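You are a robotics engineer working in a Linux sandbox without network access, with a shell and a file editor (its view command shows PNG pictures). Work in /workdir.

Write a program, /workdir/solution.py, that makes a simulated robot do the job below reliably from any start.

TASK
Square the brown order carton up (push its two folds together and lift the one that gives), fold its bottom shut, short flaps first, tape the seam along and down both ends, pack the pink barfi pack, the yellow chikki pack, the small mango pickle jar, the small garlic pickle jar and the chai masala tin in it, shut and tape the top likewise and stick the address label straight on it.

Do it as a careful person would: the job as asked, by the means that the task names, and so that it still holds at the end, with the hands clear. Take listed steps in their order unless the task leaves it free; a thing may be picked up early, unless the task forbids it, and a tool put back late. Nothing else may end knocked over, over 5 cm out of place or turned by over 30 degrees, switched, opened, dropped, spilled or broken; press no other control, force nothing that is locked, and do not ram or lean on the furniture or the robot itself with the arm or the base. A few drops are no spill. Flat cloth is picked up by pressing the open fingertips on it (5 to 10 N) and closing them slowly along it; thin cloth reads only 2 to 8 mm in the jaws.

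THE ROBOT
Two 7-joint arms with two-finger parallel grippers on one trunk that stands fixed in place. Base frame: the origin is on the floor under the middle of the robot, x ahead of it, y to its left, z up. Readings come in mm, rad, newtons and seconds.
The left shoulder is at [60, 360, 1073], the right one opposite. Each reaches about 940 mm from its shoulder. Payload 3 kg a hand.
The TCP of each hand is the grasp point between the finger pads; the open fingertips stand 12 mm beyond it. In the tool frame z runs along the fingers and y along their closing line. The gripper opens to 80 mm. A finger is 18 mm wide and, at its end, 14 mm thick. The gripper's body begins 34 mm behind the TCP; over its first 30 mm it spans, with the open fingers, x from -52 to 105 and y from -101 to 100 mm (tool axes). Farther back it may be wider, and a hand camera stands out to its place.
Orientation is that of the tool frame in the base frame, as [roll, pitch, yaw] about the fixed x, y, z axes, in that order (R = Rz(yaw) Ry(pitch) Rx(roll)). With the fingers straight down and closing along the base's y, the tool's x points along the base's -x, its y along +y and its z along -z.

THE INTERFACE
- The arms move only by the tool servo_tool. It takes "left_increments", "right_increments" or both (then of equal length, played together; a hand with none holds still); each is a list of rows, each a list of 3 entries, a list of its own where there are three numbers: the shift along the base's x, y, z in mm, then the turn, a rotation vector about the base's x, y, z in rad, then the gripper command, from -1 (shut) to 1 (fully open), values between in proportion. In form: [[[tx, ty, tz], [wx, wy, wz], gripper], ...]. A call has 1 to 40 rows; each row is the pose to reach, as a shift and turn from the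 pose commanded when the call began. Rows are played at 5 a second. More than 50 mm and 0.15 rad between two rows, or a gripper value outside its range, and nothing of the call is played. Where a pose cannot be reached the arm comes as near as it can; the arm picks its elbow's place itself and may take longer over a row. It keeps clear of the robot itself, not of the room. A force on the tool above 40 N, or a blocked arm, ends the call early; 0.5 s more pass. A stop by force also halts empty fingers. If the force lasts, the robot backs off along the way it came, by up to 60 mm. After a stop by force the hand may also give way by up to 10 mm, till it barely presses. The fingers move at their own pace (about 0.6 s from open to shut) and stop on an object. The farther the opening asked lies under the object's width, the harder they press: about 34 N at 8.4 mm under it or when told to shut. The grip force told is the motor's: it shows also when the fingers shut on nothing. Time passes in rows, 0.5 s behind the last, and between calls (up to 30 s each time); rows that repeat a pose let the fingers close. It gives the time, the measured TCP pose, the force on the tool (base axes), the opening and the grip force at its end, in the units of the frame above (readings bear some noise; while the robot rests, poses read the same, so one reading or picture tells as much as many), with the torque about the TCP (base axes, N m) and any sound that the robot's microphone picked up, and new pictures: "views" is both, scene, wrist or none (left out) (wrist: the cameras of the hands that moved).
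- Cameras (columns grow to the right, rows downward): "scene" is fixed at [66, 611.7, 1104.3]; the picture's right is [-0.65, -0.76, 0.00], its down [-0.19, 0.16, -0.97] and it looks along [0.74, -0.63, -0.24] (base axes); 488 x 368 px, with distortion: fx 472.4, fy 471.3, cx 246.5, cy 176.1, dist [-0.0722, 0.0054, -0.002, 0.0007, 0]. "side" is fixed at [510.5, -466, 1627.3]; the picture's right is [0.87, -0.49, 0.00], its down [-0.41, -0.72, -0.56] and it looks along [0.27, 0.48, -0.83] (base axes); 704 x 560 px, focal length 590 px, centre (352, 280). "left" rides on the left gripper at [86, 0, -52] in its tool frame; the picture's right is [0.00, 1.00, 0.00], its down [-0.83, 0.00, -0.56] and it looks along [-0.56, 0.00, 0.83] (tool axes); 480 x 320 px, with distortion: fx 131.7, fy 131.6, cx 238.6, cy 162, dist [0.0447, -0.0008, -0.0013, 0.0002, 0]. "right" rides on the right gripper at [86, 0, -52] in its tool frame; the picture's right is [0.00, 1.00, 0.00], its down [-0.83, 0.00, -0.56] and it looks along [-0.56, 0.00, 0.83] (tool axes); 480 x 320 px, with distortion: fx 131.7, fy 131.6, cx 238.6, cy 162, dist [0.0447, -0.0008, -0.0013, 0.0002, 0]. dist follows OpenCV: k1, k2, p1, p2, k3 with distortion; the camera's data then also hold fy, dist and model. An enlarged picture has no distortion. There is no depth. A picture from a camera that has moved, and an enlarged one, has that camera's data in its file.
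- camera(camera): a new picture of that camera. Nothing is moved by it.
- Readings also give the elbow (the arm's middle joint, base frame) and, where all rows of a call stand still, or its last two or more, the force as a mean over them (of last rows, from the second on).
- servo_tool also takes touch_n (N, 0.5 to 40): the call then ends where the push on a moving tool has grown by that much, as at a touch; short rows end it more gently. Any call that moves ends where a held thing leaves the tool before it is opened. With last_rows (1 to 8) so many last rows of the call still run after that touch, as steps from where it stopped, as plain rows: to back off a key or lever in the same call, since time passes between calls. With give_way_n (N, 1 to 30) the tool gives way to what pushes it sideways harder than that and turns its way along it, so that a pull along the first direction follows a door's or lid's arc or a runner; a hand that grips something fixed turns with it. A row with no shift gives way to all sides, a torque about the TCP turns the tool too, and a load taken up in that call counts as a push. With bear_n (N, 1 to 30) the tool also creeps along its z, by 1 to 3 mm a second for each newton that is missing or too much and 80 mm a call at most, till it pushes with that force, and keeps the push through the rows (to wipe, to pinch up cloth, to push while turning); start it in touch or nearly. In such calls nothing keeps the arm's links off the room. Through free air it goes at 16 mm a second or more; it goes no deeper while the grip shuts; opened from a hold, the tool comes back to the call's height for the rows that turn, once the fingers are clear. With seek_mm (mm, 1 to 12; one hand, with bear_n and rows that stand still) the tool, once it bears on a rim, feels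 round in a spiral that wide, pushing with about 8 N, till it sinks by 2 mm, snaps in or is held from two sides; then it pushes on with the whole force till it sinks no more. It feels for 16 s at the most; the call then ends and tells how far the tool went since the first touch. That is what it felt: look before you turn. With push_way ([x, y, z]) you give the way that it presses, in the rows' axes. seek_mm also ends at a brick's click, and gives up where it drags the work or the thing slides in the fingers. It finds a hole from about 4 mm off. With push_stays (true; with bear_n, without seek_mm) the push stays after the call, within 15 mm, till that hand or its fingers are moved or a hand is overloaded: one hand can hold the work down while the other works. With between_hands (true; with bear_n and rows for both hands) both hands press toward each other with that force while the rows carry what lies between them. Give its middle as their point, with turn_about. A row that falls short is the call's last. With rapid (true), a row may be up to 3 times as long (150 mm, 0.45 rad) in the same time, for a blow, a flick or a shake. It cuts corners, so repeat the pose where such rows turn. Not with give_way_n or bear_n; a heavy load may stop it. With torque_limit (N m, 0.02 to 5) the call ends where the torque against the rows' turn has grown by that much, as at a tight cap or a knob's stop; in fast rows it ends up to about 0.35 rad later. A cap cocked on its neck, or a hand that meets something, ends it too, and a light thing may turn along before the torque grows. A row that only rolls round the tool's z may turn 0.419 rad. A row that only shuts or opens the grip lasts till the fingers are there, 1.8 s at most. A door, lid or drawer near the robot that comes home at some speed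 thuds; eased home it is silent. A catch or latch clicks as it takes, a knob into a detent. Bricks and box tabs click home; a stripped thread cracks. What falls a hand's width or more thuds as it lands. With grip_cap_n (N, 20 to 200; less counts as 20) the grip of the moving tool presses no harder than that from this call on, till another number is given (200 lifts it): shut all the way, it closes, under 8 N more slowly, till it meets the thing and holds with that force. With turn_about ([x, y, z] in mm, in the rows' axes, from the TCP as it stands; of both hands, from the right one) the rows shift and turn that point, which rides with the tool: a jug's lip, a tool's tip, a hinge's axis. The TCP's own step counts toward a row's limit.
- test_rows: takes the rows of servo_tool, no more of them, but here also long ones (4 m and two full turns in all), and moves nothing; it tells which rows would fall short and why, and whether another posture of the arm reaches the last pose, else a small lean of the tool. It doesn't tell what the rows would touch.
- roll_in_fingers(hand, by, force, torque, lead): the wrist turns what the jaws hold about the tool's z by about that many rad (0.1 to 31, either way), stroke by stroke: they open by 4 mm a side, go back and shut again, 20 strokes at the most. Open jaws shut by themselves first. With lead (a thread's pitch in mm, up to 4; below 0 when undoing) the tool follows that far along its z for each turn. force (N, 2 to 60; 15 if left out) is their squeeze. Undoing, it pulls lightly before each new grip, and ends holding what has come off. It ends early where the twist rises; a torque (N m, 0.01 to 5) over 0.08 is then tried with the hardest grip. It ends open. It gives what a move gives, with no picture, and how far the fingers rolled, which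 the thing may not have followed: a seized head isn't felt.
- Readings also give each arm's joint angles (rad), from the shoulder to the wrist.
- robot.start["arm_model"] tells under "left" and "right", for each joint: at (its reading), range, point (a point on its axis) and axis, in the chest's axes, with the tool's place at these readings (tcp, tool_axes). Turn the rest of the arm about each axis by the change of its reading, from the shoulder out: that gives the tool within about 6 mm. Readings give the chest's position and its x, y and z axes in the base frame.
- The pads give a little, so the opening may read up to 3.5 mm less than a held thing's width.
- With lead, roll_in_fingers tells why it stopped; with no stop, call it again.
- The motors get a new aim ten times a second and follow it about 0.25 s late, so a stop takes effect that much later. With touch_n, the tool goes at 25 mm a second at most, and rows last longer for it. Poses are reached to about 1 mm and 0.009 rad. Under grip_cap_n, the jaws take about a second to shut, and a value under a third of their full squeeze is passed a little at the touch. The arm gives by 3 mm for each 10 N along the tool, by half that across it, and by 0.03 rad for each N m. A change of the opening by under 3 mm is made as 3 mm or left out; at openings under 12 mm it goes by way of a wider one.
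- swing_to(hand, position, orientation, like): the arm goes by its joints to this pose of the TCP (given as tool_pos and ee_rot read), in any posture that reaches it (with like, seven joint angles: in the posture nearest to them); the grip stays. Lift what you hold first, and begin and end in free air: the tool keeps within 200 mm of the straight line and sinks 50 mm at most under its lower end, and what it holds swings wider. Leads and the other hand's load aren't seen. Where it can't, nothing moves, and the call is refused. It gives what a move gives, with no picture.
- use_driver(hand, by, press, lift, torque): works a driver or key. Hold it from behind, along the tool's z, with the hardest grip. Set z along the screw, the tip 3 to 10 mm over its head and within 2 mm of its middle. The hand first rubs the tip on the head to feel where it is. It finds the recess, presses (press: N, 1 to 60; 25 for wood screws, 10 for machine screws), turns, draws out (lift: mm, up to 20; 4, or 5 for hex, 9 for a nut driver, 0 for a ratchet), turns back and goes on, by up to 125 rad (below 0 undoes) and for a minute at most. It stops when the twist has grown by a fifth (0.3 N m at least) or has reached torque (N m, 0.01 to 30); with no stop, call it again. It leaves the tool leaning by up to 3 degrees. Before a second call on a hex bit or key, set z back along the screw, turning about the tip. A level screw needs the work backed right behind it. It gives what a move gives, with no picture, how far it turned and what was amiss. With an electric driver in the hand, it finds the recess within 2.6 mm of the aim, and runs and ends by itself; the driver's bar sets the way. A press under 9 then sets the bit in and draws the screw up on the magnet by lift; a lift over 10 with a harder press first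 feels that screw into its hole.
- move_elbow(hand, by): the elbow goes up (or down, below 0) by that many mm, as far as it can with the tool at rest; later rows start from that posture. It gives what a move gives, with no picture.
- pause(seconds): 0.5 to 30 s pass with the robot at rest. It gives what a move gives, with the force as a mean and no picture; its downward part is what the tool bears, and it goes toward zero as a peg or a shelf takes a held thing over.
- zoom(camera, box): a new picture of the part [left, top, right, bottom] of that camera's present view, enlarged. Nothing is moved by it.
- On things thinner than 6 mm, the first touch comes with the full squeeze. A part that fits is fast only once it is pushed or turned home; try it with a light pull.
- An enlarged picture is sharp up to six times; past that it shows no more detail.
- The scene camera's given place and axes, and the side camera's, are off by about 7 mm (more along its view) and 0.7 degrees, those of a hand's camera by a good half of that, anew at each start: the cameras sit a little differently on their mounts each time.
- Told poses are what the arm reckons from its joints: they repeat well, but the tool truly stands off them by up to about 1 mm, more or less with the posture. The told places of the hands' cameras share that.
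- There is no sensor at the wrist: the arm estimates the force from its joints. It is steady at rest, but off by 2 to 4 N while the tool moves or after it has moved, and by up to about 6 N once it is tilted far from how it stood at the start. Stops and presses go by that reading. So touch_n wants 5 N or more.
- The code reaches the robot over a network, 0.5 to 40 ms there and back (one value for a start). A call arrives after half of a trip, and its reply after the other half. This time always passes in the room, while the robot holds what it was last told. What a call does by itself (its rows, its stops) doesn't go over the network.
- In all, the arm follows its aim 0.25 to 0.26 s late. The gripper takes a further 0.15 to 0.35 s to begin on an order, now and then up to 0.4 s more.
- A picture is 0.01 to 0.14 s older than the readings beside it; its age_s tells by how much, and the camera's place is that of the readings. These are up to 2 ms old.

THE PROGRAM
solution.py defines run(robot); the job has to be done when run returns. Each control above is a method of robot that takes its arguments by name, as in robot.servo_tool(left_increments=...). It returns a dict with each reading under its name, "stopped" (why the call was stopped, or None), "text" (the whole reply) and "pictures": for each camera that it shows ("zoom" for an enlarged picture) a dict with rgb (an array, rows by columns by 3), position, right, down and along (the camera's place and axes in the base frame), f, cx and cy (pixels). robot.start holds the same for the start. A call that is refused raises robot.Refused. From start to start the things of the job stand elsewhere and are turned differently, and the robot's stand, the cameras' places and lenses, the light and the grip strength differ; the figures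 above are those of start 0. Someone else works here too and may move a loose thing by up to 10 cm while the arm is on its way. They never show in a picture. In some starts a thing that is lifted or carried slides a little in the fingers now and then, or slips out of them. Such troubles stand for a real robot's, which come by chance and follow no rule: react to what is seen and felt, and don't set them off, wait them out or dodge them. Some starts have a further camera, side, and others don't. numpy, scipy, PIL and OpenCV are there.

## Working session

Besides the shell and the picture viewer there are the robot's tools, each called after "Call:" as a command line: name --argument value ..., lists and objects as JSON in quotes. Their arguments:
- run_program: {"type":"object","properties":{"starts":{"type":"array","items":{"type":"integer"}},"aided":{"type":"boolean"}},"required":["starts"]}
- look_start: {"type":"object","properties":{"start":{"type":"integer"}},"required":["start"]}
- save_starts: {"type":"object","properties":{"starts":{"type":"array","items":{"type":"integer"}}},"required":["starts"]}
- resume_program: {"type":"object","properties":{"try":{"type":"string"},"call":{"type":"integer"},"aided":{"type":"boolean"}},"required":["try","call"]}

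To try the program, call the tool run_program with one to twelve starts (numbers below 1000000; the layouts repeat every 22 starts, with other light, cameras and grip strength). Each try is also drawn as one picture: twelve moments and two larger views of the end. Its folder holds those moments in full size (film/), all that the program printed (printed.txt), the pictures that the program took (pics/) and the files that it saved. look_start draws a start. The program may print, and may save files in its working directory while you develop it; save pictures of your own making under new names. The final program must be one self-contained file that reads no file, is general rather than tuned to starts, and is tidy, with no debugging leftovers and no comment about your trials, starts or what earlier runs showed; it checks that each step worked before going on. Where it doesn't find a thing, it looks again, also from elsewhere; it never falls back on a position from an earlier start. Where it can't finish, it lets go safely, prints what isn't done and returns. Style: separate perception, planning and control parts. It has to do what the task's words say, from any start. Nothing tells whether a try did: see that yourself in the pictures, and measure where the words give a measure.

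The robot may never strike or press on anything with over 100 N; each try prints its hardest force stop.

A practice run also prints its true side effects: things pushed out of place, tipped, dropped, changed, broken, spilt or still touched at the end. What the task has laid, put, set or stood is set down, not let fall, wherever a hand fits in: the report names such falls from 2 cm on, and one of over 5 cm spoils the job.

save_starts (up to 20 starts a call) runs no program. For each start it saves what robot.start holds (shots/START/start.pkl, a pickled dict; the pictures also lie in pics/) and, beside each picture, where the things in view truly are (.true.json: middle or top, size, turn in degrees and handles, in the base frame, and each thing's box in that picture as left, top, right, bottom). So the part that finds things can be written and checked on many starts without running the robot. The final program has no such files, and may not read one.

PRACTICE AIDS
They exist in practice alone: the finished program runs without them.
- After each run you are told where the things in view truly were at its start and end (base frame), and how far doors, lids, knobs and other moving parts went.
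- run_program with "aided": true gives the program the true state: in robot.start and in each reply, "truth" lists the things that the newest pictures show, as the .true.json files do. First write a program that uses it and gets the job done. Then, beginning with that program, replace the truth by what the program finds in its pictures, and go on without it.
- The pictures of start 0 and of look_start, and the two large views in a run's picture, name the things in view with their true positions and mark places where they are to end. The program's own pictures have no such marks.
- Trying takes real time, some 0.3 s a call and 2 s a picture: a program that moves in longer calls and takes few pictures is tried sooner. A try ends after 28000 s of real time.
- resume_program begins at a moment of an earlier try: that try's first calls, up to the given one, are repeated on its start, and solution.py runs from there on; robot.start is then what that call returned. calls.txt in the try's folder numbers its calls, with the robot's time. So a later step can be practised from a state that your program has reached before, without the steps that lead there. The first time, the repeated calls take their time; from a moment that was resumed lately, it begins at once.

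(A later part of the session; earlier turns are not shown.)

```bash
cd /workdir/src; cat d_plan.py
```

```text
# ====================================================================== planning
# A station is a dict of poses, by hand, that are to be reached at the same time.

TIPS = (0, 0, 12)                   # the fingertips in the tool frame
LENS = (86, 0, -52)                 # the hand's camera
SNUG = 21                           # so far along the tape gun's handle, a finger lies against its roll
ROLLER = (SNUG - 190, -33, -2)      # the gun's roller when it is held there
DOWN = frame(-Z, -X)                # fingers down, camera toward the robot
CAMERA_LEFT, CAMERA_RIGHT = rot(Z, -90) @ DOWN, rot(Z, 90) @ DOWN
TABLE_TOP = Place(0, 0, 0)
REST = {"left": TABLE_TOP.pose((520, 300, 340), CAMERA_LEFT), "right": TABLE_TOP.pose((520, -380, 340), CAMERA_RIGHT)}
POSTURE = {hand: vec(0.1 * side, -0.27, 0, 2.33, 0, 1.07, -1.55) for hand, side in SIDE.items()}
LANE = 29.5                         # how far off the seam a hand fits in the carton, camera and all
LABEL_ASIDE = -43                   # the label goes beside the seam
BUTT = -88                          # so far along it, the handle's end is held
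PITCHES = (0, 15, 22, 30, 36)       # of the fingers that take one of the goods
PEEL = 38                           # pitch of the fingers that take the label
HAND_BODY = np.vstack([
    block((-19, 0, 19), np.linspace(-100, 100, 15), (-34, -58, -83, -108)),
    block((-52, -29), (-17, 17), (-44, -80)),
    [(x, y, z) for x, z in ((100, -51), (113, -70), (93, -84), (80, -64)) for y in (-12, 12)],
    drum(0, 0, 45, (-110, -145, -180, -215, -250), 12)])


def hand_points(pose):
    half = (80 if pose.width is None else pose.width) / 2
    fingers = [(x, side * (half + y), z) for side in (-1, 1) for x in (-9, 9)
               for y, z in ((0, 12), (14, 12), (14, -6), (26, -25))]
    return np.vstack([fingers, HAND_BODY]) @ pose.axes.T + pose.point


def footprint(carton, place):
    half = carton.panels().reshape(-1, 3).max(axis=0)
    return place.world(border(half[0], half[1], 0, 15))


def as_thing(carton, place):
    """The carton at a place as one solid block."""
    corners = carton.panels().reshape(-1, 3)
    half, height = corners.max(axis=0), np.ptp(corners[:, 2])
    return Thing("carton", "card", [block((-half[0], half[0]), (-half[1], half[1]), (0, height))], place)


def clearance(points, things):
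    """Least distance from points to the things, each part of which counts as a solid column."""
    points, least = points[points[:, 2] < TABLE + 300], 100.0
    for thing in things if len(points) else ():
        local = thing.place.local(points)
        for part in thing.shape:
            low, high = part.min(axis=0), part.max(axis=0)
            away, half = np.abs(local - (low + high) / 2)[:, :2], (high - low)[:2] / 2
            if len(part) > 8:
                beside = np.linalg.norm(away, axis=1) - half[0]
            else:
                beside = (away - half).max(axis=1)
            least = min(least, np.maximum(beside, local[:, 2] - high[2]).min())
    return least


def reach_to_spare(hand, pose):
    """How much farther the arm could stretch."""
    fingers = pose.axes[:, 2]
    wrist = pose.point - 207 * fingers - vec(60, 360 * SIDE[hand], 1073)
    return 700 - np.linalg.norm(wrist - 88 * unit(wrist - fingers * (wrist @ fingers)))


def within_reach(hand, pose, spare=20):
    """The pose, drawn back toward the robot as far as the arm needs."""
    while reach_to_spare(hand, pose) < spare:
        pose = pose.shifted(-5 * X)
    return pose


def over(hand, pose, height, share=1):
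    """The pose raised by a share of the way to a height, and drawn back if the arm needs that."""
    rise = share * (height - pose.point[2])
    return within_reach(hand, pose.raised(rise), 5) if rise > 0 else pose


def room(stations, things):
    """The least that is to spare at these stations, in reach or to the things."""
    poses = [entry for station in stations for entry in station.items()]
    return min(min(reach_to_spare(*entry) for entry in poses) + 5,
               clearance(np.vstack([hand_points(pose) for _, pose in poses]), things))


def choose(options, room_of, enough=10):
    """The first option that has room enough, else the one with the most."""
    best, most = None, -np.inf
    for option in options:
        spare = room_of(option)
        if spare >= enough:
            return option
        if spare > most:
            best, most = option, spare
    if most < 0:
        raise Trouble("there is no room for the hands")
    return best


def places(xs, ys, yaws, near):
    """A grid of places, those nearest to a given one first."""
    return sorted((Place(*values) for values in block(xs, ys, yaws)), key=near.off)


def looking(target, heading, back, height):
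    """The pose from which the camera sees a target along a heading, from so far back and so high over it."""
    place = Place(target[0], target[1], heading)
    pitch = np.degrees(np.arctan2(back, height)) - 17
    return place.pose((-back, 0, target[2] - TABLE + height), rot(Y, -pitch) @ DOWN, about=LENS)


def survey_stations(higher):
    """Views of the whole table from both hands."""
    spots = (((600, 280, 320, 0), (600, -60, 290, 0)), ((690, 300, 320, -90), (700, -60, 220, 170)),
             ((680, 120, 260, -90), (690, -230, 260, 90)), ((700, -20, 220, -180), (650, -400, 310, 0)),
             ((600, 0, 290, 0), (790, -330, 310, 0)))
    return [{hand: TABLE_TOP.pose(spot[:3], rot(Z, spot[3]) @ DOWN).raised(higher) for hand, spot in zip(HANDS, pair)}
            for pair in spots]


def carton_views(carton):
    """Stations from which both hands see the carton: the usual one, then others."""
    top = np.vstack(carton.parts())[:, 2].max()
    middle = vec(*carton.place.xy, (TABLE + top) / 2)
    height = max(top + 200, TABLE + 330) - middle[2]
    return [{hand: within_reach(hand, looking(middle, heading + turn, 230, height + lift))
             for hand, heading in zip(HANDS, (-76, 99))} for turn, lift in ((0, 0), (25, 40), (-15, 80))]


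def thing_views(hand, thing, others, missed=0, fallen=False):
    """Poses from which a hand sees a thing; they are higher and from other sides after each time that it was missed."""
    corners = np.vstack(thing.parts())
    top = vec(*(corners.min(axis=0) + corners.max(axis=0))[:2] / 2, corners[:, 2].max())
    sights = {"tape gun": ((0, 120, 220), (70, 90, 220)), "address label": ((0, 160, 170), (50, 140, 190))}.get(
        thing.name, ((180, 0, 200), (-35, 130, 150), (-150, 130, 150))[:3 if missed or fallen else 1])
    poses = [looking(top, heading, back, height + 45 * missed) for heading, back, height in sights]
    return [choose((within_reach(hand, pose.raised(up)) for up in range(0, 200, 15)),
                   lambda pose: clearance(hand_points(pose), others), 20) for pose in poses]


def folds_pushed(base, angle, gap=0):
    """Both hands at the folds of the lying carton, whose lower wall is at base, with its walls at that angle."""
    def ease(angles, values):
        return np.interp(angle, angles, values)

    press = ease((2, 10, 20, 35, 90), (14, 11, 5, 1.5, 1)) - gap
    heave = ease((12, 30, 65, 80), (0, 1.8, 1.8, 0))
    fold = HALF_LONG * Y + rot(X, -heave) @ vec(0, -2 * (HALF_LONG + HALF_WIDE * cosd(angle)) - BOARD * sind(angle),
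                                                BOARD + 2 * HALF_WIDE * sind(angle))
    lean = ease((40, 65), (0, 14))
    axes = rot(X, -lean) @ CAMERA_LEFT
    tip, stub = axes @ vec(-9, 0, 12), axes @ vec(-52, 0, -44)
    height = 2 + 18 * sind(lean) - tip[2] + ease((72, 85), (0, 6))
    slant = angle + heave
    aside = max(ease((2, 45), (-1.5, 2.5)) - tip[1],
                (BOARD - (height + stub[2] - BOARD) * cosd(slant)) / sind(slant) - stub[1])
    return {"left": base.pose((0, HALF_LONG + aside - press, height), axes, 48),
            "right": base.pose(fold + vec(0, press - 9, ease((2, 30), (4.5, 3))), CAMERA_RIGHT, 48)}


def wall_pushed(base, angle, below):
    """The right hand on the rising end wall of the lying carton, so far below its upper fold."""
    arm = 2 * HALF_WIDE - below
    point = vec(0, 2 - HALF_LONG - arm * cosd(angle) - BOARD * sind(angle), BOARD + arm * sind(angle))
    return base.pose(point, rot(X, 16) @ CAMERA_RIGHT, about=(-9, 0, 12))


def upper_wall_led(base, angle, gap=0):
    """The left hand pressing on the upper wall of the lying carton, with its walls at that angle."""
    press = np.interp(angle, (90, 115), (7.5, 4)) - gap
    point = vec(0, 50 - 2 * HALF_WIDE * cosd(angle), 2 * BOARD + (2 * HALF_WIDE - press) * sind(angle))
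    return base.pose(point, CAMERA_LEFT, 48, TIPS)


def base_of(carton):
    return carton.place.shifted(0, HALF_WIDE * cosd(carton.skew))


def clamp(carton, target, grip, share, gap=0, lift=0):
    """Both hands holding the carton between them, that share through a quarter turn that ends at target.

    The grip point is given from the carton's middle; the top turns away from the robot.
    """
    corners = carton.panels().reshape(-1, 3)
    half = (HALF_LONG if carton.stance is LYING else HALF_WIDE) - 3 + gap
    turn = rot(Y, 90 * share)
    point = turn @ grip + (lift - (corners @ turn.T)[:, 2].min()) * Z
    place = carton.place.toward(target, share)
    return {hand: place.pose(point + side * half * Y, turn @ frame(-side * Y, -X), 40, TIPS) for hand, side in SIDE.items()}


def turn_room(carton, target, grip, things):
    stations = [clamp(carton, target, grip, share, gap, lift)
                for share, gap, lift in ((0, 18, 0), (0, 0, 0), (0.15, 0, 12), (0.3, 0, 12), (0.6, 0, 12), (1, 18, 0))]
    return room(stations, things)


STAND_GRIP, FLIP_GRIPS = vec(0, 0, 42), (vec(0, 0, -5), vec(-38, 0, 0))


def plan_standing(carton, things):
    """Where to stand the squared carton up."""
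    options = places((660, 675, 690), (-110, -95, -80, -65, -50), (0,), Place(690, -65, 0))
    return choose(options, lambda target: turn_room(carton, target, STAND_GRIP, things))


def drag_way(start, target):
    """First along x, then to the side."""
    return [replace(start, x=target.x), target]


def plan_squaring(carton, things, may_drag):
    """Where to square the flat carton up, and how far to slide it to the right on the way."""
    def room_at(place):
        base = base_of(replace(carton, place=place))
        corner, _ = drag_way(carton.place, place)
        swept = [footprint(carton, corner.toward(place, share)) for share in np.linspace(0, 1, 5)]
        return min(room([folds_pushed(base, carton.skew, 24), folds_pushed(base, max(40, carton.skew))], things),
                   clearance(np.vstack(swept), [thing for thing in things if thing.colour != "white"]) + 6)

    def room_slid(place, slide):
        base = base_of(replace(carton, place=place)).shifted(0, -slide)
        stations = [folds_pushed(base, angle) for angle in (40, 52, 65, 90)] + [{"left": upper_wall_led(base, 131)}]
        return min(room(stations, things), turn_room(Carton(base, LYING), Place(680, base.y, 0), STAND_GRIP, things))

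    def slides(place):
        return sorted(np.arange(0, 171, 12), key=lambda slide: abs(place.y + HALF_WIDE - slide + 70))[:7]

    def room_in_all(place):
        spare = room_at(place)
        return spare if spare < 0 else min(spare, max(room_slid(place, slide) for slide in slides(place)))

    options = [carton.place]
    if may_drag:
        options += places(np.arange(592, 701, 18), np.arange(-100, -19, 16), (-12, -6, 0), replace(carton.place, yaw=0))
    place = choose(options, room_in_all)
    return place, choose(slides(place), lambda slide: room_slid(place, slide), 14)


def flap_edge(angle, half, slip):
    """Fingertips on the edge of a flap at that angle: how far from the carton's middle, how high over the hinge."""
    arm = FLAP - np.interp(angle, (30, 70), (2.5, 0))
    return (half - arm * sind(angle) + BOARD * (cosd(angle) - 0.5) + np.interp(angle, (60, 90), (0, slip)),
            arm * cosd(angle) + BOARD * sind(angle))


def on_short_flap(carton, side, angle):
    out, up = flap_edge(angle, HALF_LONG, 6) if angle <= 90 else (42, (BOARD + 64 * cosd(angle)) / sind(angle))
    lean = np.interp(angle, (20, 60), (12, 0)) if side == FAR else 0
    point = vec(out if side == FAR else -out, LANE - 9, carton.rim - BOARD + up)
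    return carton.place.pose(point, rot(X, lean) @ CAMERA_RIGHT, 0, (9, 0, 12))


def on_long_flap(carton, side, angle):
    out, up = flap_edge(angle, HALF_WIDE, 12)
    sign, lean, axes = (1, 35, CAMERA_LEFT) if side == LEFT else (-1, 20, CAMERA_RIGHT)
    up += 9 * sind(lean) * np.interp(angle, (0, 60), (0.6, 1))
    return carton.place.pose((0, sign * out, carton.rim + up), rot(X, -sign * lean) @ axes, 80, TIPS)


def pinching(carton, place):
    """The right hand on the upright right long flap of a carton at that place."""
    return place.pose((0, -HALF_WIDE - BOARD / 2, carton.rim + FLAP - 16), rot(Z, 180) @ DOWN)


def taping(carton, x, z, angle):
    """The right hand with the gun's roller at x along the seam and z over it; the gun rises at that angle."""
    return carton.place.pose((x, 0, carton.top + z), frame(Y, vec(cosd(angle), 0, sind(angle))), about=ROLLER)


def tape_ends(carton):
    """How far down the roller goes on the far and the near end, and where it stays for the cut.

    For the top, the roller keeps to the upper half of the ends; the lower half has the bottom's tape."""
    return (-42, -46, -38) if carton.lower else (-44, -52, -52)


def plan_work_place(upright, things):
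    """A place where the carton can be taped and turned over and, if upright, packed."""
    def room_at(place):
        carton = Carton(place, STANDING, lower=90 * upright)
        stations = [{"right": taping(carton, 144, -55, 70)}, {"right": on_short_flap(carton, FAR, 0)}][:1 + upright]
        if upright:
            stations += [{"left": carton.place.pose((35, -LANE, 30), CAMERA_LEFT)}]
            before = Carton(place, ON_END, upper=np.full(4, 90))
        else:
            before = replace(carton, upper=np.full(4, 90))
        return min(room(stations, things), turn_room(before, before.place, FLIP_GRIPS[upright], things),
                   clearance(footprint(carton, place), things) - 15)

    best = Place(670, -62, -20)
    return choose(places(best.x + np.arange(-20, 11, 5), best.y + np.arange(-32, 17, 8), (-24, -20), best), room_at)


def grip_height(thing):
    """The fingers reach a little way down the sides of one of the goods, and past the axis of a jar that lies."""
    height, rolls = thing.size[2], len(thing.shape[0]) > 8 and not thing.is_round
    return (height / 2 - 6 if rolls else max(height - 18, height / 2)) + TIPS[2]


def grasping(thing, place, turn, pitch=0, offset=0):
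    """The left hand about one of the goods at a place: turned about the vertical, then pitched away from the robot."""
    return place.pose((offset, 0, grip_height(thing)), rot(Y, -pitch) @ rot(Z, turn) @ DOWN, thing.size[1] + 22)


def plan_grasp(thing, others, pitches):
    """How to take one of the goods, with the first of the pitches that does: place, turn, pitch and offset."""
    if thing.is_round:
        options = [(replace(thing.place, yaw=yaw), turn, pitch, 0) for pitch in pitches
                   for yaw in (0, -30, 30, -60, 60, -90, -115) for turn in ((0,) if pitch else (-180, 0))]
    else:
        place = replace(thing.place, yaw=wrap(thing.place.yaw + 35, 180) - 35)
        options = [(place, turn, pitch, offset) for pitch in pitches
                   for offset in ((0, -15) if pitch and thing.size[0] > 80 else (0,)) for turn in (-180, 0)]

    def room_for(option):
        pose = grasping(thing, *option)
        return min(room([{"left": pose}, {"left": pose.raised(60)}], others), hand_points(pose)[:, 2].min() - TABLE)

    return choose(options, room_for, 8)


def plan_stopover(thing, others, yaw, poses_at):
    """A free place on the table for one of the goods, with room for the poses that the left hand is to take there."""
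    def room_at(place):
        outline_points = place.world(border(max(thing.size[[0, 2]]) / 2, thing.size[1] / 2, 0, 6))
        return min(room([{"left": pose} for pose in poses_at(place)], others), clearance(outline_points, others))

    own = [thing.place] if abs(wrap(thing.place.yaw - yaw)) < 10 else []
    return choose(own + places(np.arange(620, 801, 20), np.arange(180, 461, 20), (yaw,), replace(thing.place, x=760)), room_at, 14)


def tumbling(thing, place):
    """The left hand's way that takes one of the goods by an upper edge, and sets it down turned by a quarter."""
    length, width, height = thing.size
    back, down = (side / 2 if np.isclose(side, width) else min(side / 3, 22) for side in (length, height))
    first, last, high = back - length / 2, height / 2 - down, max(length, height) + 15
    spots = ((first, height - down, 57), (first, high, 57), (last, high, -33), (last, length - back + 20, -33),
             (last, length - back, -33))
    return [place.pose((x, 0, z), rot(Y, -pitch) @ rot(Z, -180) @ DOWN, width + 22) for x, z, pitch in spots]


def plan_pull(thing, others):
    """The shut fingertips on one of the goods that is hemmed in or too far off, and where they draw it."""
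    def way(option):
        spot, axes, heading = option
        place = Place(*thing.place.world(spot)[:2], heading)
        return [place.pose((x, 0, thing.size[2]), axes, 0, TIPS) for x in (0, -70)]

    def room_for(option):
        start, end = way(option)
        moved = np.vstack(thing.parts()) + end.point - start.point
        return min(room([{"left": start}, {"left": end}], others), clearance(moved, others) - 30)

    spots = block((0, -1, 1), (0, -1, 1), [0]) * (thing.size / 2 - 14)
    leans = rot(Y, -36) @ DOWN, rot(Y, -50) @ rot(Z, -180) @ DOWN
    return way(choose(itertools.product(spots, leans, (-110, -80, -140, -50, -20, 10, 40)), room_for, 8))


@dataclass
class Slot:
    """Where one of the goods is set down in the carton; one set down off the middle is pushed to that end."""
    x: float
    side: int                       # 1 left of the seam, -1 right of it
    lean: float = 0

    @property
    def y(self):
        return self.side * (LANE + 52 * (1 - cosd(self.lean)) + 44 * sind(self.lean))

    def pose(self, carton, x, z, width=None, roll=0, inward=0):
        axes = rot(Y, roll) @ rot(X, self.side * self.lean) @ (CAMERA_RIGHT if self.side > 0 else CAMERA_LEFT)
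        return carton.place.pose((x, self.y - self.side * inward, z), axes, width)

    def height(self, thing):
        """Of the hand when the thing stands; the short flaps don't cover the middle of the floor."""
        return grip_height(thing) + (2 * BOARD if self.x else BOARD + 1)

    def takes(self, carton, thing):
        """Whether a thing that lies in the carton can be gripped as in this slot."""
        x, y, _ = carton.place.local(thing.place.world(0 * Z))
        askew = abs(wrap(thing.place.yaw - carton.place.yaw - 90, 180))
        return abs(x) < 28 and abs(y - self.y) < 14 and askew < 15 and not thing.is_tipped

    def way_in(self, carton):
        """Down between the flaps, swerving so that neither side of the hand lands on an edge."""
        swerves = ((250, -6), (155, -6), (135, 4), (100, 0)) if self.lean else ((250, 8), (138, 8), (120, 0))
        return [self.pose(carton, 0, z, inward=inward) for z, inward in swerves]


def plan_packing(goods):
    """The goods in order, each with its slot: two jars at the near end, the barfi at the far one, the rest between."""
    jars = sorted((thing for thing in goods if thing.is_round), key=lambda thing: -thing.place.x)
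    packs = sorted((thing for thing in goods if not thing.is_round), key=lambda thing: -thing.size[0])
    return list(zip(jars[:2] + packs + jars[2:],
                    (Slot(-17, -1), Slot(-17, 1), Slot(17, 1), Slot(0, 1), Slot(0, -1, 20))))


def gun_grasp(place, along=SNUG, pitch=0, width=52):
    """The right hand about the handle of the gun at a place, with the fingers pitched toward its roller."""
    return place.pose((along, 0, 27), rot(Y, -pitch) @ DOWN, width)


def plan_gun_rest(gun, near, others):
    """A place for the gun, the given one if that does, from which it can be taken from straight above."""
    def room_at(place):
        spare = room([{"right": gun_grasp(place, along)} for along in (8, SNUG + 5)], others)
        return spare if place is near else min(spare - 10, clearance(np.vstack(replace(gun, place=place).parts()), others) - 15)

    return choose([near] + places(np.arange(680, 801, 15), np.arange(-530, -399, 15), (0, 12), near), room_at, 2)


def plan_gun_shift(gun, target, others):
    """The hand's way with the gun to a target: just over the table, or over the label feeder if that is in between."""
    grasp = choose(((8, 0), (-10, 12), (-30, 25), (-60, 30)),
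                   lambda grasp: room([{"right": gun_grasp(place, *grasp)} for place in (gun.place, target)], others))
    way = [gun.place.toward(target, share) for share in np.linspace(0, 1, 7)]
    spare = min(clearance(np.vstack(replace(gun, place=place).parts()), others) for place in way[1:-1])
    start, end = gun_grasp(gun.place, *grasp), gun_grasp(target, *grasp)
    return [start, *(gun_grasp(place, *grasp, 0).raised(10 if spare > 10 else 95) for place in way), end.raised(10).opened(0), end]


def roll_grasp(place, lean=0, lift=0):
    """The right hand about the roll of the gun that stands on edge at a place, leaning toward its side plate."""
    return place.pose(vec(84, 28, lift) + rot(X, -lean) @ (0, -28, 100), rot(X, -lean) @ DOWN)


def somersault(place):
    """The way of a hand that has the overturned gun by its butt.

    The gun is swung till it hangs past the vertical; its roller then stands while it is lowered to lie at the place.
    """
    def at(angle, pitch):
        point = vec(202 + 290 * cosd(angle), 0, 290 * sind(angle) + 28 * abs(cosd(angle)))
        return place.pose(point, rot(Y, -pitch) @ rot(Z, 180) @ DOWN)

    return [at(110, 30).raised(45), at(90, 60).raised(30),
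            *(at(angle, np.interp(angle, (90, 120, 180), (60, 90, 40))) for angle in range(90, 181, 10))]


def label_held(place, point, pitch, width=None):
    """The right hand with its fingers one above the other and their tips at a point."""
    return place.pose(point, frame(vec(cosd(pitch), 0, -sind(pitch)), -Y), width, TIPS)


def label_grasp(label, bend=PEEL, width=0, depth=13):
    """The lower finger so deep under the label's free end, which it has bent up by that angle."""
    end = vec(-19 - 38 * cosd(bend), 0, 76 + 38 * sind(bend))
    return label_held(label.place, end + rot(Y, PEEL) @ vec(depth, 0, width / 2), PEEL, width)


def plan_labelling(carton, label, things):
    """A place for the shut carton that leaves the way to the label free."""
    way = [label_grasp(label, -10, 28, depth) for depth in (13, -10, -30)]

    def room_at(place):
        return min(clearance(np.vstack([hand_points(pose) for pose in way]), [as_thing(carton, place)]),
                   clearance(footprint(carton, place), things))

    return choose([carton.place] + places((650, 670), np.arange(-60, 101, 20), (-12, 0), carton.place), room_at, 15)
```

```bash
cd /workdir/src; cat e_ctrl.py
```

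```text
# ======================================================================= control

CLEAR = TABLE + 320                 # a hand this high passes over everything


def lean_and_yaw(hand, axes):
    """An orientation as the lean of the fingers (rad, about x and y) and a yaw within the wrist's range."""
    axis = np.cross(-Z, axes[:, 2])
    lean = axis * np.arctan2(np.linalg.norm(axis), -axes[2, 2]) / max(np.linalg.norm(axis), 1e-9)
    upright = Rotation.from_rotvec(-lean).as_matrix() @ axes @ DOWN.T
    middle = -75 if hand == "left" else 35
    return np.r_[lean[:2], middle + wrap(np.degrees(np.arctan2(upright[1, 0], upright[0, 0])) - middle)]


def turning(hand, start, end):
    """The orientation at each share of a turn that the wrist can make, and the angle that it covers."""
    direct = turn_between(start, end)
    first, last = lean_and_yaw(hand, start), lean_and_yaw(hand, end)

    def at(share):
        if np.linalg.norm(direct) < 0.5:
            return Rotation.from_rotvec(share * direct).as_matrix() @ start
        values = first + share * (last - first)
        return Rotation.from_rotvec(values * (1, 1, 0)).as_matrix() @ rot(Z, values[2]) @ DOWN

    return at, 10 * np.degrees(max(np.linalg.norm(turn_between(at(k / 10), at(k / 10 + 0.1))) for k in range(10)))


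class Arms:
    """Moves the hands through poses in the base frame, and takes their pictures."""

    def __init__(self, robot):
        self.robot, self.reply = robot, robot.start
        self.aim = {hand: self.pose(hand) for hand in HANDS}
        self.adrift = set()         # hands whose commanded pose is only roughly known
        self.cameras = {hand: Camera() for hand in HANDS}
        self.heard = ""

    def pose(self, hand):
        return Pose(vec(*self.reply[hand + "_tool_pos"]),
                    Rotation.from_euler("xyz", self.reply[hand + "_ee_rot"]).as_matrix(), self.width(hand))

    def width(self, hand):
        return self.reply[hand + "_width"]

    def force(self, hand):
        return vec(*self.reply[hand + "_force"])

    def torque(self, hand):
        return vec(*self.reply[hand + "_wrist_torque"])

    def view(self, hand):
        return View(self.robot.camera(camera=hand)["pictures"][hand], self.cameras[hand])

    def wait(self, seconds):
        self.reply = self.robot.pause(seconds=seconds)

    def rows(self, stations, step, turn):
        """The stations with as many more between them as the steps ask for."""
        rows, last = [], self.aim
        for station in stations:
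            turns = {hand: turning(hand, last[hand].axes, pose.axes) for hand, pose in station.items()}
            count = max(1, *(int(np.ceil(max(np.linalg.norm(pose.point - last[hand].point) / step, turns[hand][1] / turn) - 1e-6))
                             for hand, pose in station.items()))
            rows += [{hand: Pose(last[hand].point + share * (pose.point - last[hand].point), turns[hand][0](share),
                                 last[hand].width if pose.width is None else pose.width)
                      for hand, pose in station.items()} for share in np.arange(1, count + 1) / count]
            last = rows[-1]
        return rows

    def play(self, stations, step=40, turn=8, hold=0, **options):
        """Goes through stations. Returns whether a touch that was asked for ended the move."""
        rows = self.rows(stations, step, turn)
        rows += rows[-1:] * hold
        for first in range(0, len(rows), 40):
            batch = rows[first:first + 40]
            increments = {hand + "_increments": [[(row[hand].point - self.aim[hand].point).tolist(),
                                                  turn_between(self.aim[hand].axes, row[hand].axes).tolist(),
                                                  float(np.clip(row[hand].width / 40 - 1, -1, 1))] for row in batch]
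                          for hand in batch[0]}
            self.reply = self.robot.servo_tool(**increments, **options)
            self.aim.update(batch[-1])
            self.heard += "".join(line for line in self.reply["text"].splitlines() if line.startswith("heard"))
            stopped, short = self.reply["stopped"], "out of reach" in self.reply["text"]
            missed = short and any(np.linalg.norm(self.pose(hand).point - self.aim[hand].point) > 8 for hand in batch[0])
            if stopped or missed or "bear_n" in options:
                self.adrift.update(batch[0])
                self.take_as_aim(batch[0])
            if stopped and "as was asked" in stopped:
                return True
            if stopped or missed:
                raise Trouble(stopped or "a pose is out of reach")
        return False

    def take_as_aim(self, hands):
        for hand in hands:
            self.aim[hand] = self.pose(hand).opened(self.aim[hand].width)

    def go(self, hand, *poses, **options):
        return self.play([{hand: pose} for pose in poses], **options)

    def grip(self, hand, width, **options):
        self.go(hand, self.aim[hand].opened(width), hold=4, **options)
        return self.width(hand)

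    def lift(self, hands, height, step=40):
        """Raises hands into free air, where their commanded poses can be read off again."""
        lost = self.adrift & set(hands)
        if lost or any(self.aim[hand].point[2] < height - 1 for hand in hands):
            self.play([{hand: over(hand, self.aim[hand], height, share) for hand in hands} for share in (0.5, 1)],
                      step, hold=2 * bool(lost))
        self.take_as_aim(lost)
        self.adrift -= lost

    def travel(self, station, height=CLEAR, **options):
        """Goes up, across and down to a station."""
        self.lift(station, height)
        self.play([*({hand: over(hand, pose, height, share) for hand, pose in station.items()} for share in (1, 0.5)), station],
                  **options)

    def rest(self, *hands):
        """Takes hands to their resting poses, and their arms back to the usual posture."""
        self.travel({hand: REST[hand] for hand in hands})
        for hand in hands:
            if np.abs(self.reply[hand + "_joint angles"] - POSTURE[hand]).max() > 0.35:
                self.unwind(hand)

    def unwind(self, hand):
        pose = REST[hand]
        self.reply = self.robot.swing_to(hand=hand, position=pose.point.tolist(), like=POSTURE[hand].tolist(),
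                                         orientation=Rotation.from_matrix(pose.axes).as_euler("xyz").tolist())
        self.take_as_aim([hand])

    def bear(self, hand, force, *poses, **options):
        """Presses down with a force, through poses if any are given."""
        self.go(hand, self.aim[hand], hold=6, bear_n=force, push_way=[0, 0, -1], **options)
        if poses:
            level = self.aim[hand].point[2]
            self.go(hand, *(pose.raised(level - pose.point[2]) for pose in poses),
                    step=8, turn=2, hold=1, bear_n=force, push_way=[0, 0, -1])

    def push_at(self, hand, point, normal):
        """The push along a normal on a point of the tool, from the force and the torque together."""
        lever = np.cross(self.aim[hand].axes @ point, normal) / 1000
        return (self.force(hand) @ normal + 75 * self.torque(hand) @ lever) / (1 + 75 * lever @ lever)
```

```bash
cd /workdir/src; sed -n 1,380p f_job.py
```

```text
# ======================================================================= the job

LOW = TABLE + 250                   # goods are carried this high, just over the upright carton's flaps
ATTEMPTS = 7


class Job:
    """The steps of the job. Each ends with a check, and can be begun again after trouble."""

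    def __init__(self, robot):
        self.arms = Arms(robot)
        self.goods, self.gun, self.label = job_things()
        self.carton = None
        self.packing = []           # the goods that are still to be packed, each with its slot
        self.held = {}              # by hand: the thing that it has taken, and the pose that puts it back
        self.strays = set()         # things that may be in or on the carton already
        self.gun_home = None
        self.tape_laid = False      # on the seam in hand, and not yet checked
        self.surveys = 0

    def steps(self):
        return [("find the things", self.survey), ("square the carton up", self.square_up),
                ("stand it on its top", self.stand_up), ("fold the bottom's short flaps", self.fold_short_flaps),
                ("turn it to the work place", self.swing_round), ("fold the bottom's long flaps", self.fold_long_flaps),
                ("tape the bottom", self.tape), ("put the tape gun back", self.return_gun),
                ("tip it on its end", self.tip_on_end), ("stand it upright", self.tip_upright),
                *[("pack the goods", self.pack_next)] * len(self.goods),
                ("fold the top's short flaps", self.fold_short_flaps), ("fold the top's long flaps", self.fold_long_flaps),
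                ("tape the top", self.tape), ("put the tape gun back", self.return_gun),
                ("stick the label on", self.stick_label), ("smooth the label", self.smooth_label),
                ("bring the hands clear", lambda: self.arms.rest(*HANDS))]

    def attempt(self, name, step):
        """Does a step, and after trouble sorts things out and begins it again. Returns whether it was done."""
        before = self.carton
        for again in range(ATTEMPTS):
            try:
                if again:
                    self.let_go()
                    self.look_afresh(before)
                step()
                return True
            except (Trouble, self.arms.robot.Refused) as trouble:
                print(f"Trouble in trying to {name}: {trouble}")
        return False

    def let_go(self):
        """Puts back what the hands still hold, while the carton may yet be held down, and brings both clear."""
        arms = self.arms
        arms.wait(1)
        arms.take_as_aim(HANDS)
        arms.adrift.update(HANDS)
        for hand, (thing, _) in list(self.held.items()):
            if arms.width(hand) < 8:
                del self.held[hand]
                thing.place = Place(*arms.pose(hand).point[:2], thing.place.yaw)
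                self.strays.add(thing)
            else:
                with contextlib.suppress(Trouble):
                    arms.lift([hand], CLEAR, step=15)
                self.put_back(hand)
        for hand in HANDS:
            if arms.aim[hand].point[2] < CLEAR - 10:
                with contextlib.suppress(Trouble):
                    arms.grip(hand, min(80, arms.width(hand) + 10))
                    arms.go(hand, arms.aim[hand].shifted(-15 * arms.aim[hand].axes[:, 2]), step=8)
        for hand in HANDS:
            with contextlib.suppress(Trouble):
                arms.lift([hand], CLEAR, step=15)
            try:
                arms.rest(hand)
            except Trouble:
                if arms.aim[hand].point[2] < LOW:
                    raise
                arms.unwind(hand)

    def put_back(self, hand):
        thing, pose = self.held[hand]
        if thing is self.gun:
            self.arms.go(hand, Pose(vec(650, -400, 1100), pose.axes), step=30)
        self.set_down(hand, pose, 220)

    def set_down(self, hand, pose, height):
        """Brings what a hand holds from that height down to a pose, or till it stands, and lets go of it."""
        arms = self.arms
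        way = [over(hand, pose, pose.point[2] + height, share) for share in (1, 0.5)] + [pose.raised(22)]
        arms.go(hand, *(point.opened(0) for point in way), step=25)
        self.release(hand, pose)
        arms.go(hand, arms.aim[hand].raised(70), step=20)

    def release(self, hand, pose):
        """The last bit of the way down is felt, as the thing may have slid in the fingers."""
        self.arms.go(hand, pose.opened(0), step=4, hold=1, touch_n=10)
        self.arms.grip(hand, pose.width)
        del self.held[hand]

    def things(self, but=None):
        """What stands on the table besides the carton."""
        standing = [thing for thing, _ in self.packing] + [self.gun, self.label, feeder_under(self.label)]
        return [thing for thing in standing if thing is not but]

    def obstacles(self, but=None):
        return self.things(but) + [as_thing(self.carton, self.carton.place)]

    def survey(self):
        views = []
        self.surveys += 1
        for station in survey_stations(30 * (self.surveys - 1)):
            self.arms.play([station], hold=2)
            views += [self.arms.view(hand) for hand in HANDS]
        self.carton = calibrate(views, [self.arms.cameras[hand] for hand in HANDS])
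        if self.carton is None:
            raise Trouble("the flat carton isn't to be seen")
        areas = [(thing, Place(760, 280, 0), (230, 190, 84)) for thing in self.goods]
        areas += [(self.gun, Place(780, -470, 0), (180, 180, 40)), (self.label, Place(850, -280, 0), (180, 180, 45))]
        for thing, around, spans in areas:
            thing.place = find_thing(views, thing, around, spans)
            if thing.place is None:
                raise Trouble(f"the {thing.name} isn't to be seen")
        self.packing = plan_packing(self.goods)

    def look(self, hands=HANDS, **expected):
        """Measures the carton, which is expected to have changed as given, and returns the views."""
        self.carton, views = replace(self.carton, **expected), []
        for station in carton_views(self.carton):
            self.arms.travel({hand: station[hand] for hand in hands}, hold=2)
            views += [self.arms.view(hand) for hand in hands]
            found = find_carton(views, self.carton)
            if found:
                self.carton = found
                return views
        raise Trouble("the carton isn't as expected")

    def look_afresh(self, before):
        """Measures the carton after trouble, when it may be as it was before the step or as it was to become."""
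        views = []
        for station in carton_views(self.carton) if self.carton else ():
            self.arms.travel(station, hold=2)
            views += [self.arms.view(hand) for hand in HANDS]
            found = find_carton_among(views, [self.carton, before or self.carton])
            if found:
                self.carton = found
                return
        if views:
            raise Trouble("the carton isn't to be made out")

    def views_of(self, thing, hand, missed, fallen=False):
        views = []
        for pose in thing_views(hand, thing, self.obstacles(but=thing), missed, fallen):
            self.arms.travel({hand: pose}, LOW, hold=2)
            views.append(self.arms.view(hand))
        return views

    def locate(self, thing, hand):
        """Measures a thing from close by; follows it if it was moved, and looks from higher if it isn't there."""
        missed = 0
        for _ in range(5):
            views, span = self.views_of(thing, hand, missed), 120 + 50 * missed
            place = find_thing(views, thing, thing.place, (span, span, min(48 + 36 * missed, 180)))
            moved = place is None or place.off(thing.place) > 25
            thing.place = place or thing.place
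            if not moved:
                return
            missed += place is None
        raise Trouble(f"the {thing.name} isn't to be seen")

    def approach(self, thing, hand, pose, height):
        """Brings a hand to a pose close to a thing, and makes sure that the thing hasn't been moved meanwhile."""
        place = thing.place
        self.arms.travel({hand: pose}, height, hold=2)
        found = find_thing([self.arms.view(hand)], thing, place, (36, 36, 12))
        if found is None or found.off(place) > 8:
            self.locate(thing, hand)
            if thing.place.off(place) > 5:
                raise Trouble(f"the {thing.name} has been moved")
            self.arms.travel({hand: pose}, height)

    def approach_carton(self, station):
        place = self.carton.place
        self.arms.travel(station, hold=2)
        found = find_carton([self.arms.view(hand) for hand in HANDS], self.carton)
        if found is None or found.place.off(place) > 8:
            self.look()
            if self.carton.place.off(place) > 5:
                raise Trouble("the carton has been moved")
            self.arms.travel(station)

    def descend(self, hand, pose):
        if self.arms.go(hand, pose, step=5, hold=1, touch_n=14):
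            raise Trouble("the fingers landed on something")

    def seize(self, thing, hand, pose):
        """Shuts the fingers on a thing, which the pose puts back."""
        width = self.arms.grip(hand, 0)
        if abs(width - np.ptp(thing.shape[0][:, 1])) > 5:
            raise Trouble(f"the {thing.name} isn't in the hand")
        self.held[hand] = thing, pose

    def drag(self, target, height):
        """Slides the flat or the shut carton to a place, with the fingertips pressed on it."""
        arms, start = self.arms, self.carton.place
        axes = DOWN if self.carton.stance is LYING else CAMERA_RIGHT
        arms.rest("left")
        arms.travel({"right": start.pose((0, 0, height + 30), axes, 80, TIPS)})
        arms.go("right", start.pose((0, 0, height + 1), axes, about=TIPS), step=6)
        arms.bear("right", 20, *(place.pose((0, 0, height), axes, about=TIPS) for place in drag_way(start, target)))
        self.look(place=target)

    def square_up(self):
        arms = self.arms
        if abs(self.carton.skew - 90) <= 8:
            return
        place, slide = plan_squaring(self.carton, self.things(), may_drag=self.carton.skew < 10)
        if place is not self.carton.place:
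            self.drag(place, 2 * BOARD)
            place, slide = plan_squaring(self.carton, self.things(), may_drag=False)
        base, start = base_of(self.carton), np.clip(self.carton.skew, 2, 75)
        slid, left = base.shifted(0, -slide), base.axes[:, 1]
        self.approach_carton({hand: pose.raised(60) for hand, pose in folds_pushed(base, start, 24).items()})
        arms.play([{hand: pose.raised(8) for hand, pose in folds_pushed(base, start, 24).items()}], step=15, hold=1)
        arms.play([folds_pushed(base, start, 18)], step=2.5)
        arms.play([folds_pushed(base, start)], step=3, hold=2)
        middle = max(40, start)
        arms.play([folds_pushed(base, angle) for angle in np.linspace(start, middle, 9)], step=8, hold=2)
        arms.play([folds_pushed(slid, angle) for angle in np.linspace(middle, 78, 9)], step=8, hold=2)
        arms.play([{**folds_pushed(slid, angle), "right": wall_pushed(slid, angle, below)}
                   for angle, below in ((83, 12), (90, 14))], step=6)
        # The right hand holds the carton square while the left one goes to its upper wall.
        arms.go("right", wall_pushed(slid, 90, 45), step=6)
        arms.go("right", wall_pushed(slid, 90, 59), step=3)
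        arms.bear("right", 15, push_stays=True)
        low = arms.aim["left"]
        arms.go("left", low.shifted(15 * left + 8 * Z), low.shifted(20 * left + 80 * Z),
                replace(low.shifted(20 * left + 200 * Z), axes=slid.axes @ CAMERA_LEFT),
                upper_wall_led(slid, 90, 22), step=25)
        arms.go("left", upper_wall_led(slid, 90), step=4, hold=2)
        arms.go("right", *(arms.aim["right"].shifted(-out * left + up * Z) for out, up in ((10, 10), (100, 60))), step=20)
        # The folds spring back, so they are taken past square and kept there a while.
        arms.go("left", *(upper_wall_led(slid, angle) for angle in (95, 100, 110, 120, 126, 131)), step=10, hold=2)
        arms.wait(30)
        arms.go("left", *(upper_wall_led(slid, angle) for angle in (126, 120, 110, 100, 90)),
                upper_wall_led(slid, 90, 22), step=10)
        self.look(place=slid, skew=89)
        if abs(self.carton.skew - 90) > 8:
            raise Trouble("the carton doesn't stay square")

    def quarter_turn(self, target, grip, **turned):
        """Takes the carton between both hands and tips it a quarter turn, away from the robot."""
        arms, carton = self.arms, self.carton

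        def station(*args):
            return clamp(carton, target, grip, *args)

        def squeeze():
            return (arms.force("left") - arms.force("right")) @ carton.place.axes[:, 1] / 2

        arms.travel(station(0, 24, 70))
        arms.play([station(0, 18, 10), station(0, 14, 0)], step=15, hold=2)
        loose = squeeze()
        arms.play([station(0)], step=3, hold=2)
        if squeeze() - loose < 5:
            raise Trouble("the hands didn't get hold of the carton")
        self.carton = replace(carton, **turned)
        arms.play([station(share, 0, 12) for share in np.linspace(0, 1, 10)], step=12, turn=5, hold=1)
        arms.play([station(1)], step=3, hold=1)
        arms.play([station(1, 14, 0), station(1, 18, 10), station(1, 24, 70)], step=10)
        self.look()

    def stand_up(self):
        if self.carton.stance is LYING:
            self.square_up()
            target = plan_standing(self.carton, self.things())
            self.quarter_turn(target, STAND_GRIP, place=target.shifted(yaw=-90), stance=STANDING)

    def tip_on_end(self):
        if self.carton.stance is STANDING:
            target = self.carton.place.toward(plan_work_place(True, self.things()), 0.5)
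            self.quarter_turn(target, FLIP_GRIPS[0], place=target, stance=ON_END)

    def tip_upright(self):
        if self.carton.stance is ON_END:
            target = plan_work_place(True, self.things())
            self.quarter_turn(target, FLIP_GRIPS[1], place=target, stance=STANDING, upper=np.zeros(4), lower=90)

    def lead_flap(self, hand, pose_at, side, end):
        """Sets the fingertips on a flap's edge and leads it round to an angle."""
        start = self.carton.upper[side] if side in (FAR, NEAR) else min(self.carton.upper[side], 0) - 1
        self.arms.travel({hand: pose_at(self.carton, side, start).raised(25)})
        self.arms.go(hand, pose_at(self.carton, side, start), step=4, hold=2)
        self.arms.go(hand, *(pose_at(self.carton, side, angle) for angle in range(0, end + 1, 5) if angle > start), step=8)

    def fold_short_flaps(self):
        """They spring back, so each is pressed well into the carton for a while."""
        for side, hand, idle in ((FAR, "right", "left"), (NEAR, "left", "right")):
            if self.carton.upper[side] < 45:
                self.arms.rest(idle)
                self.lead_flap(hand, on_short_flap, side, 120)
                self.arms.wait(20)
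                self.arms.go(hand, self.arms.aim[hand].raised(90), step=15)
                self.look(upper=self.carton.with_flap(side, 70).upper)
        if min(self.carton.upper[[FAR, NEAR]]) < 45:
            raise Trouble("a short flap doesn't stay down")

    def swing_round(self):
        """Draws the carton by a long flap to where its seam can be taped."""
        arms, carton = self.arms, self.carton
        target = plan_work_place(False, self.things())
        arms.rest("left")
        arms.travel({"right": pinching(carton, carton.place).raised(45).opened(32)})
        arms.go("right", pinching(carton, carton.place), step=12, hold=1)
        arms.grip("right", 0)
        arms.go("right", *(pinching(carton, carton.place.toward(target, share)).raised(1) for share in np.linspace(0, 1, 10)),
                step=10, turn=4.5, hold=2)
        arms.go("right", pinching(carton, target), step=3, hold=1)
        arms.grip("right", 32)
        self.look(place=target)
        if self.carton.place.off(target) > 18:
            raise Trouble("the carton didn't follow")

    def fold_long_flaps(self):
        arms = self.arms
        if self.carton.upper[LEFT] < 30:
            holding = self.carton.place.pose((0, -52, self.carton.rim + 0.5), CAMERA_RIGHT, 80, TIPS)
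            arms.rest("left")
            arms.travel({"right": holding.raised(63)}, step=25)
            arms.go("right", holding, step=6, hold=1)
            self.lead_flap("left", on_long_flap, LEFT, 60)
            arms.go("right", *(holding.shifted(self.carton.place.axes @ (0, -out, up)) for out, up in ((0, 38), (14, 55), (20, 118))),
                    step=15)
            self.finish_long_flap("left", LEFT)
        if self.carton.upper[RIGHT] < 30:
            arms.rest("left")
            self.lead_flap("right", on_long_flap, RIGHT, 60)
            self.finish_long_flap("right", RIGHT)
        if min(self.carton.upper[[LEFT, RIGHT]]) < 30:
            raise Trouble("a long flap doesn't stay over the short ones")

    def finish_long_flap(self, hand, side):
        self.arms.go(hand, *(on_long_flap(self.carton, side, angle) for angle in (70, 80, 90)), step=8)
        self.arms.wait(10)
        self.arms.go(hand, *(on_long_flap(self.carton, side, angle) for angle in (70, 50, 40)),
                     on_long_flap(self.carton, side, 35).raised(40), step=15)
        self.look(upper=np.maximum(self.carton.with_flap(side, 48).upper, (85, -90, 85, -90)))

    def hold_down(self, pose):
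        """The left hand presses the long flaps shut, and stays."""
        self.arms.go("left", pose.raised(2), step=8)
        self.arms.bear("left", 25, push_stays=True)

    def tape(self):
        arms = self.arms
        if not self.tape_laid:
            pressing = self.carton.place.pose((-80, 0, self.carton.top), DOWN, 80, TIPS)
            arms.rest("right")
            arms.travel({"left": pressing.raised(80)})
            self.hold_down(pressing)
            self.look(["right"], upper=np.full(4, 90.0))
            self.carton.upper[:] = 90
            self.take_gun()
            self.tape_far_end()
            self.tape_laid = self.tape_seam() & self.tape_near_end()
            self.release_seam()
            arms.go("right", taping(self.carton, -170, 60, 130), taping(self.carton, -100, 100, 130), step=25)
            self.put_back("right")
            if not self.tape_laid:
                raise Trouble("the tape didn't run on in one piece")
        self.look()
        self.tape_laid = False
        if min(self.carton.upper[[LEFT, RIGHT]]) < 80:
            raise Trouble("the tape doesn't hold the seam")

    def locate_gun(self):
        """A gun that has fallen on its edge or its other side is laid right again."""
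        try:
            self.locate(self.gun, "right")
        except Trouble:
            place = find_gun_on_edge(self.views_of(self.gun, "right", 2), self.gun.place)
            if place:
```

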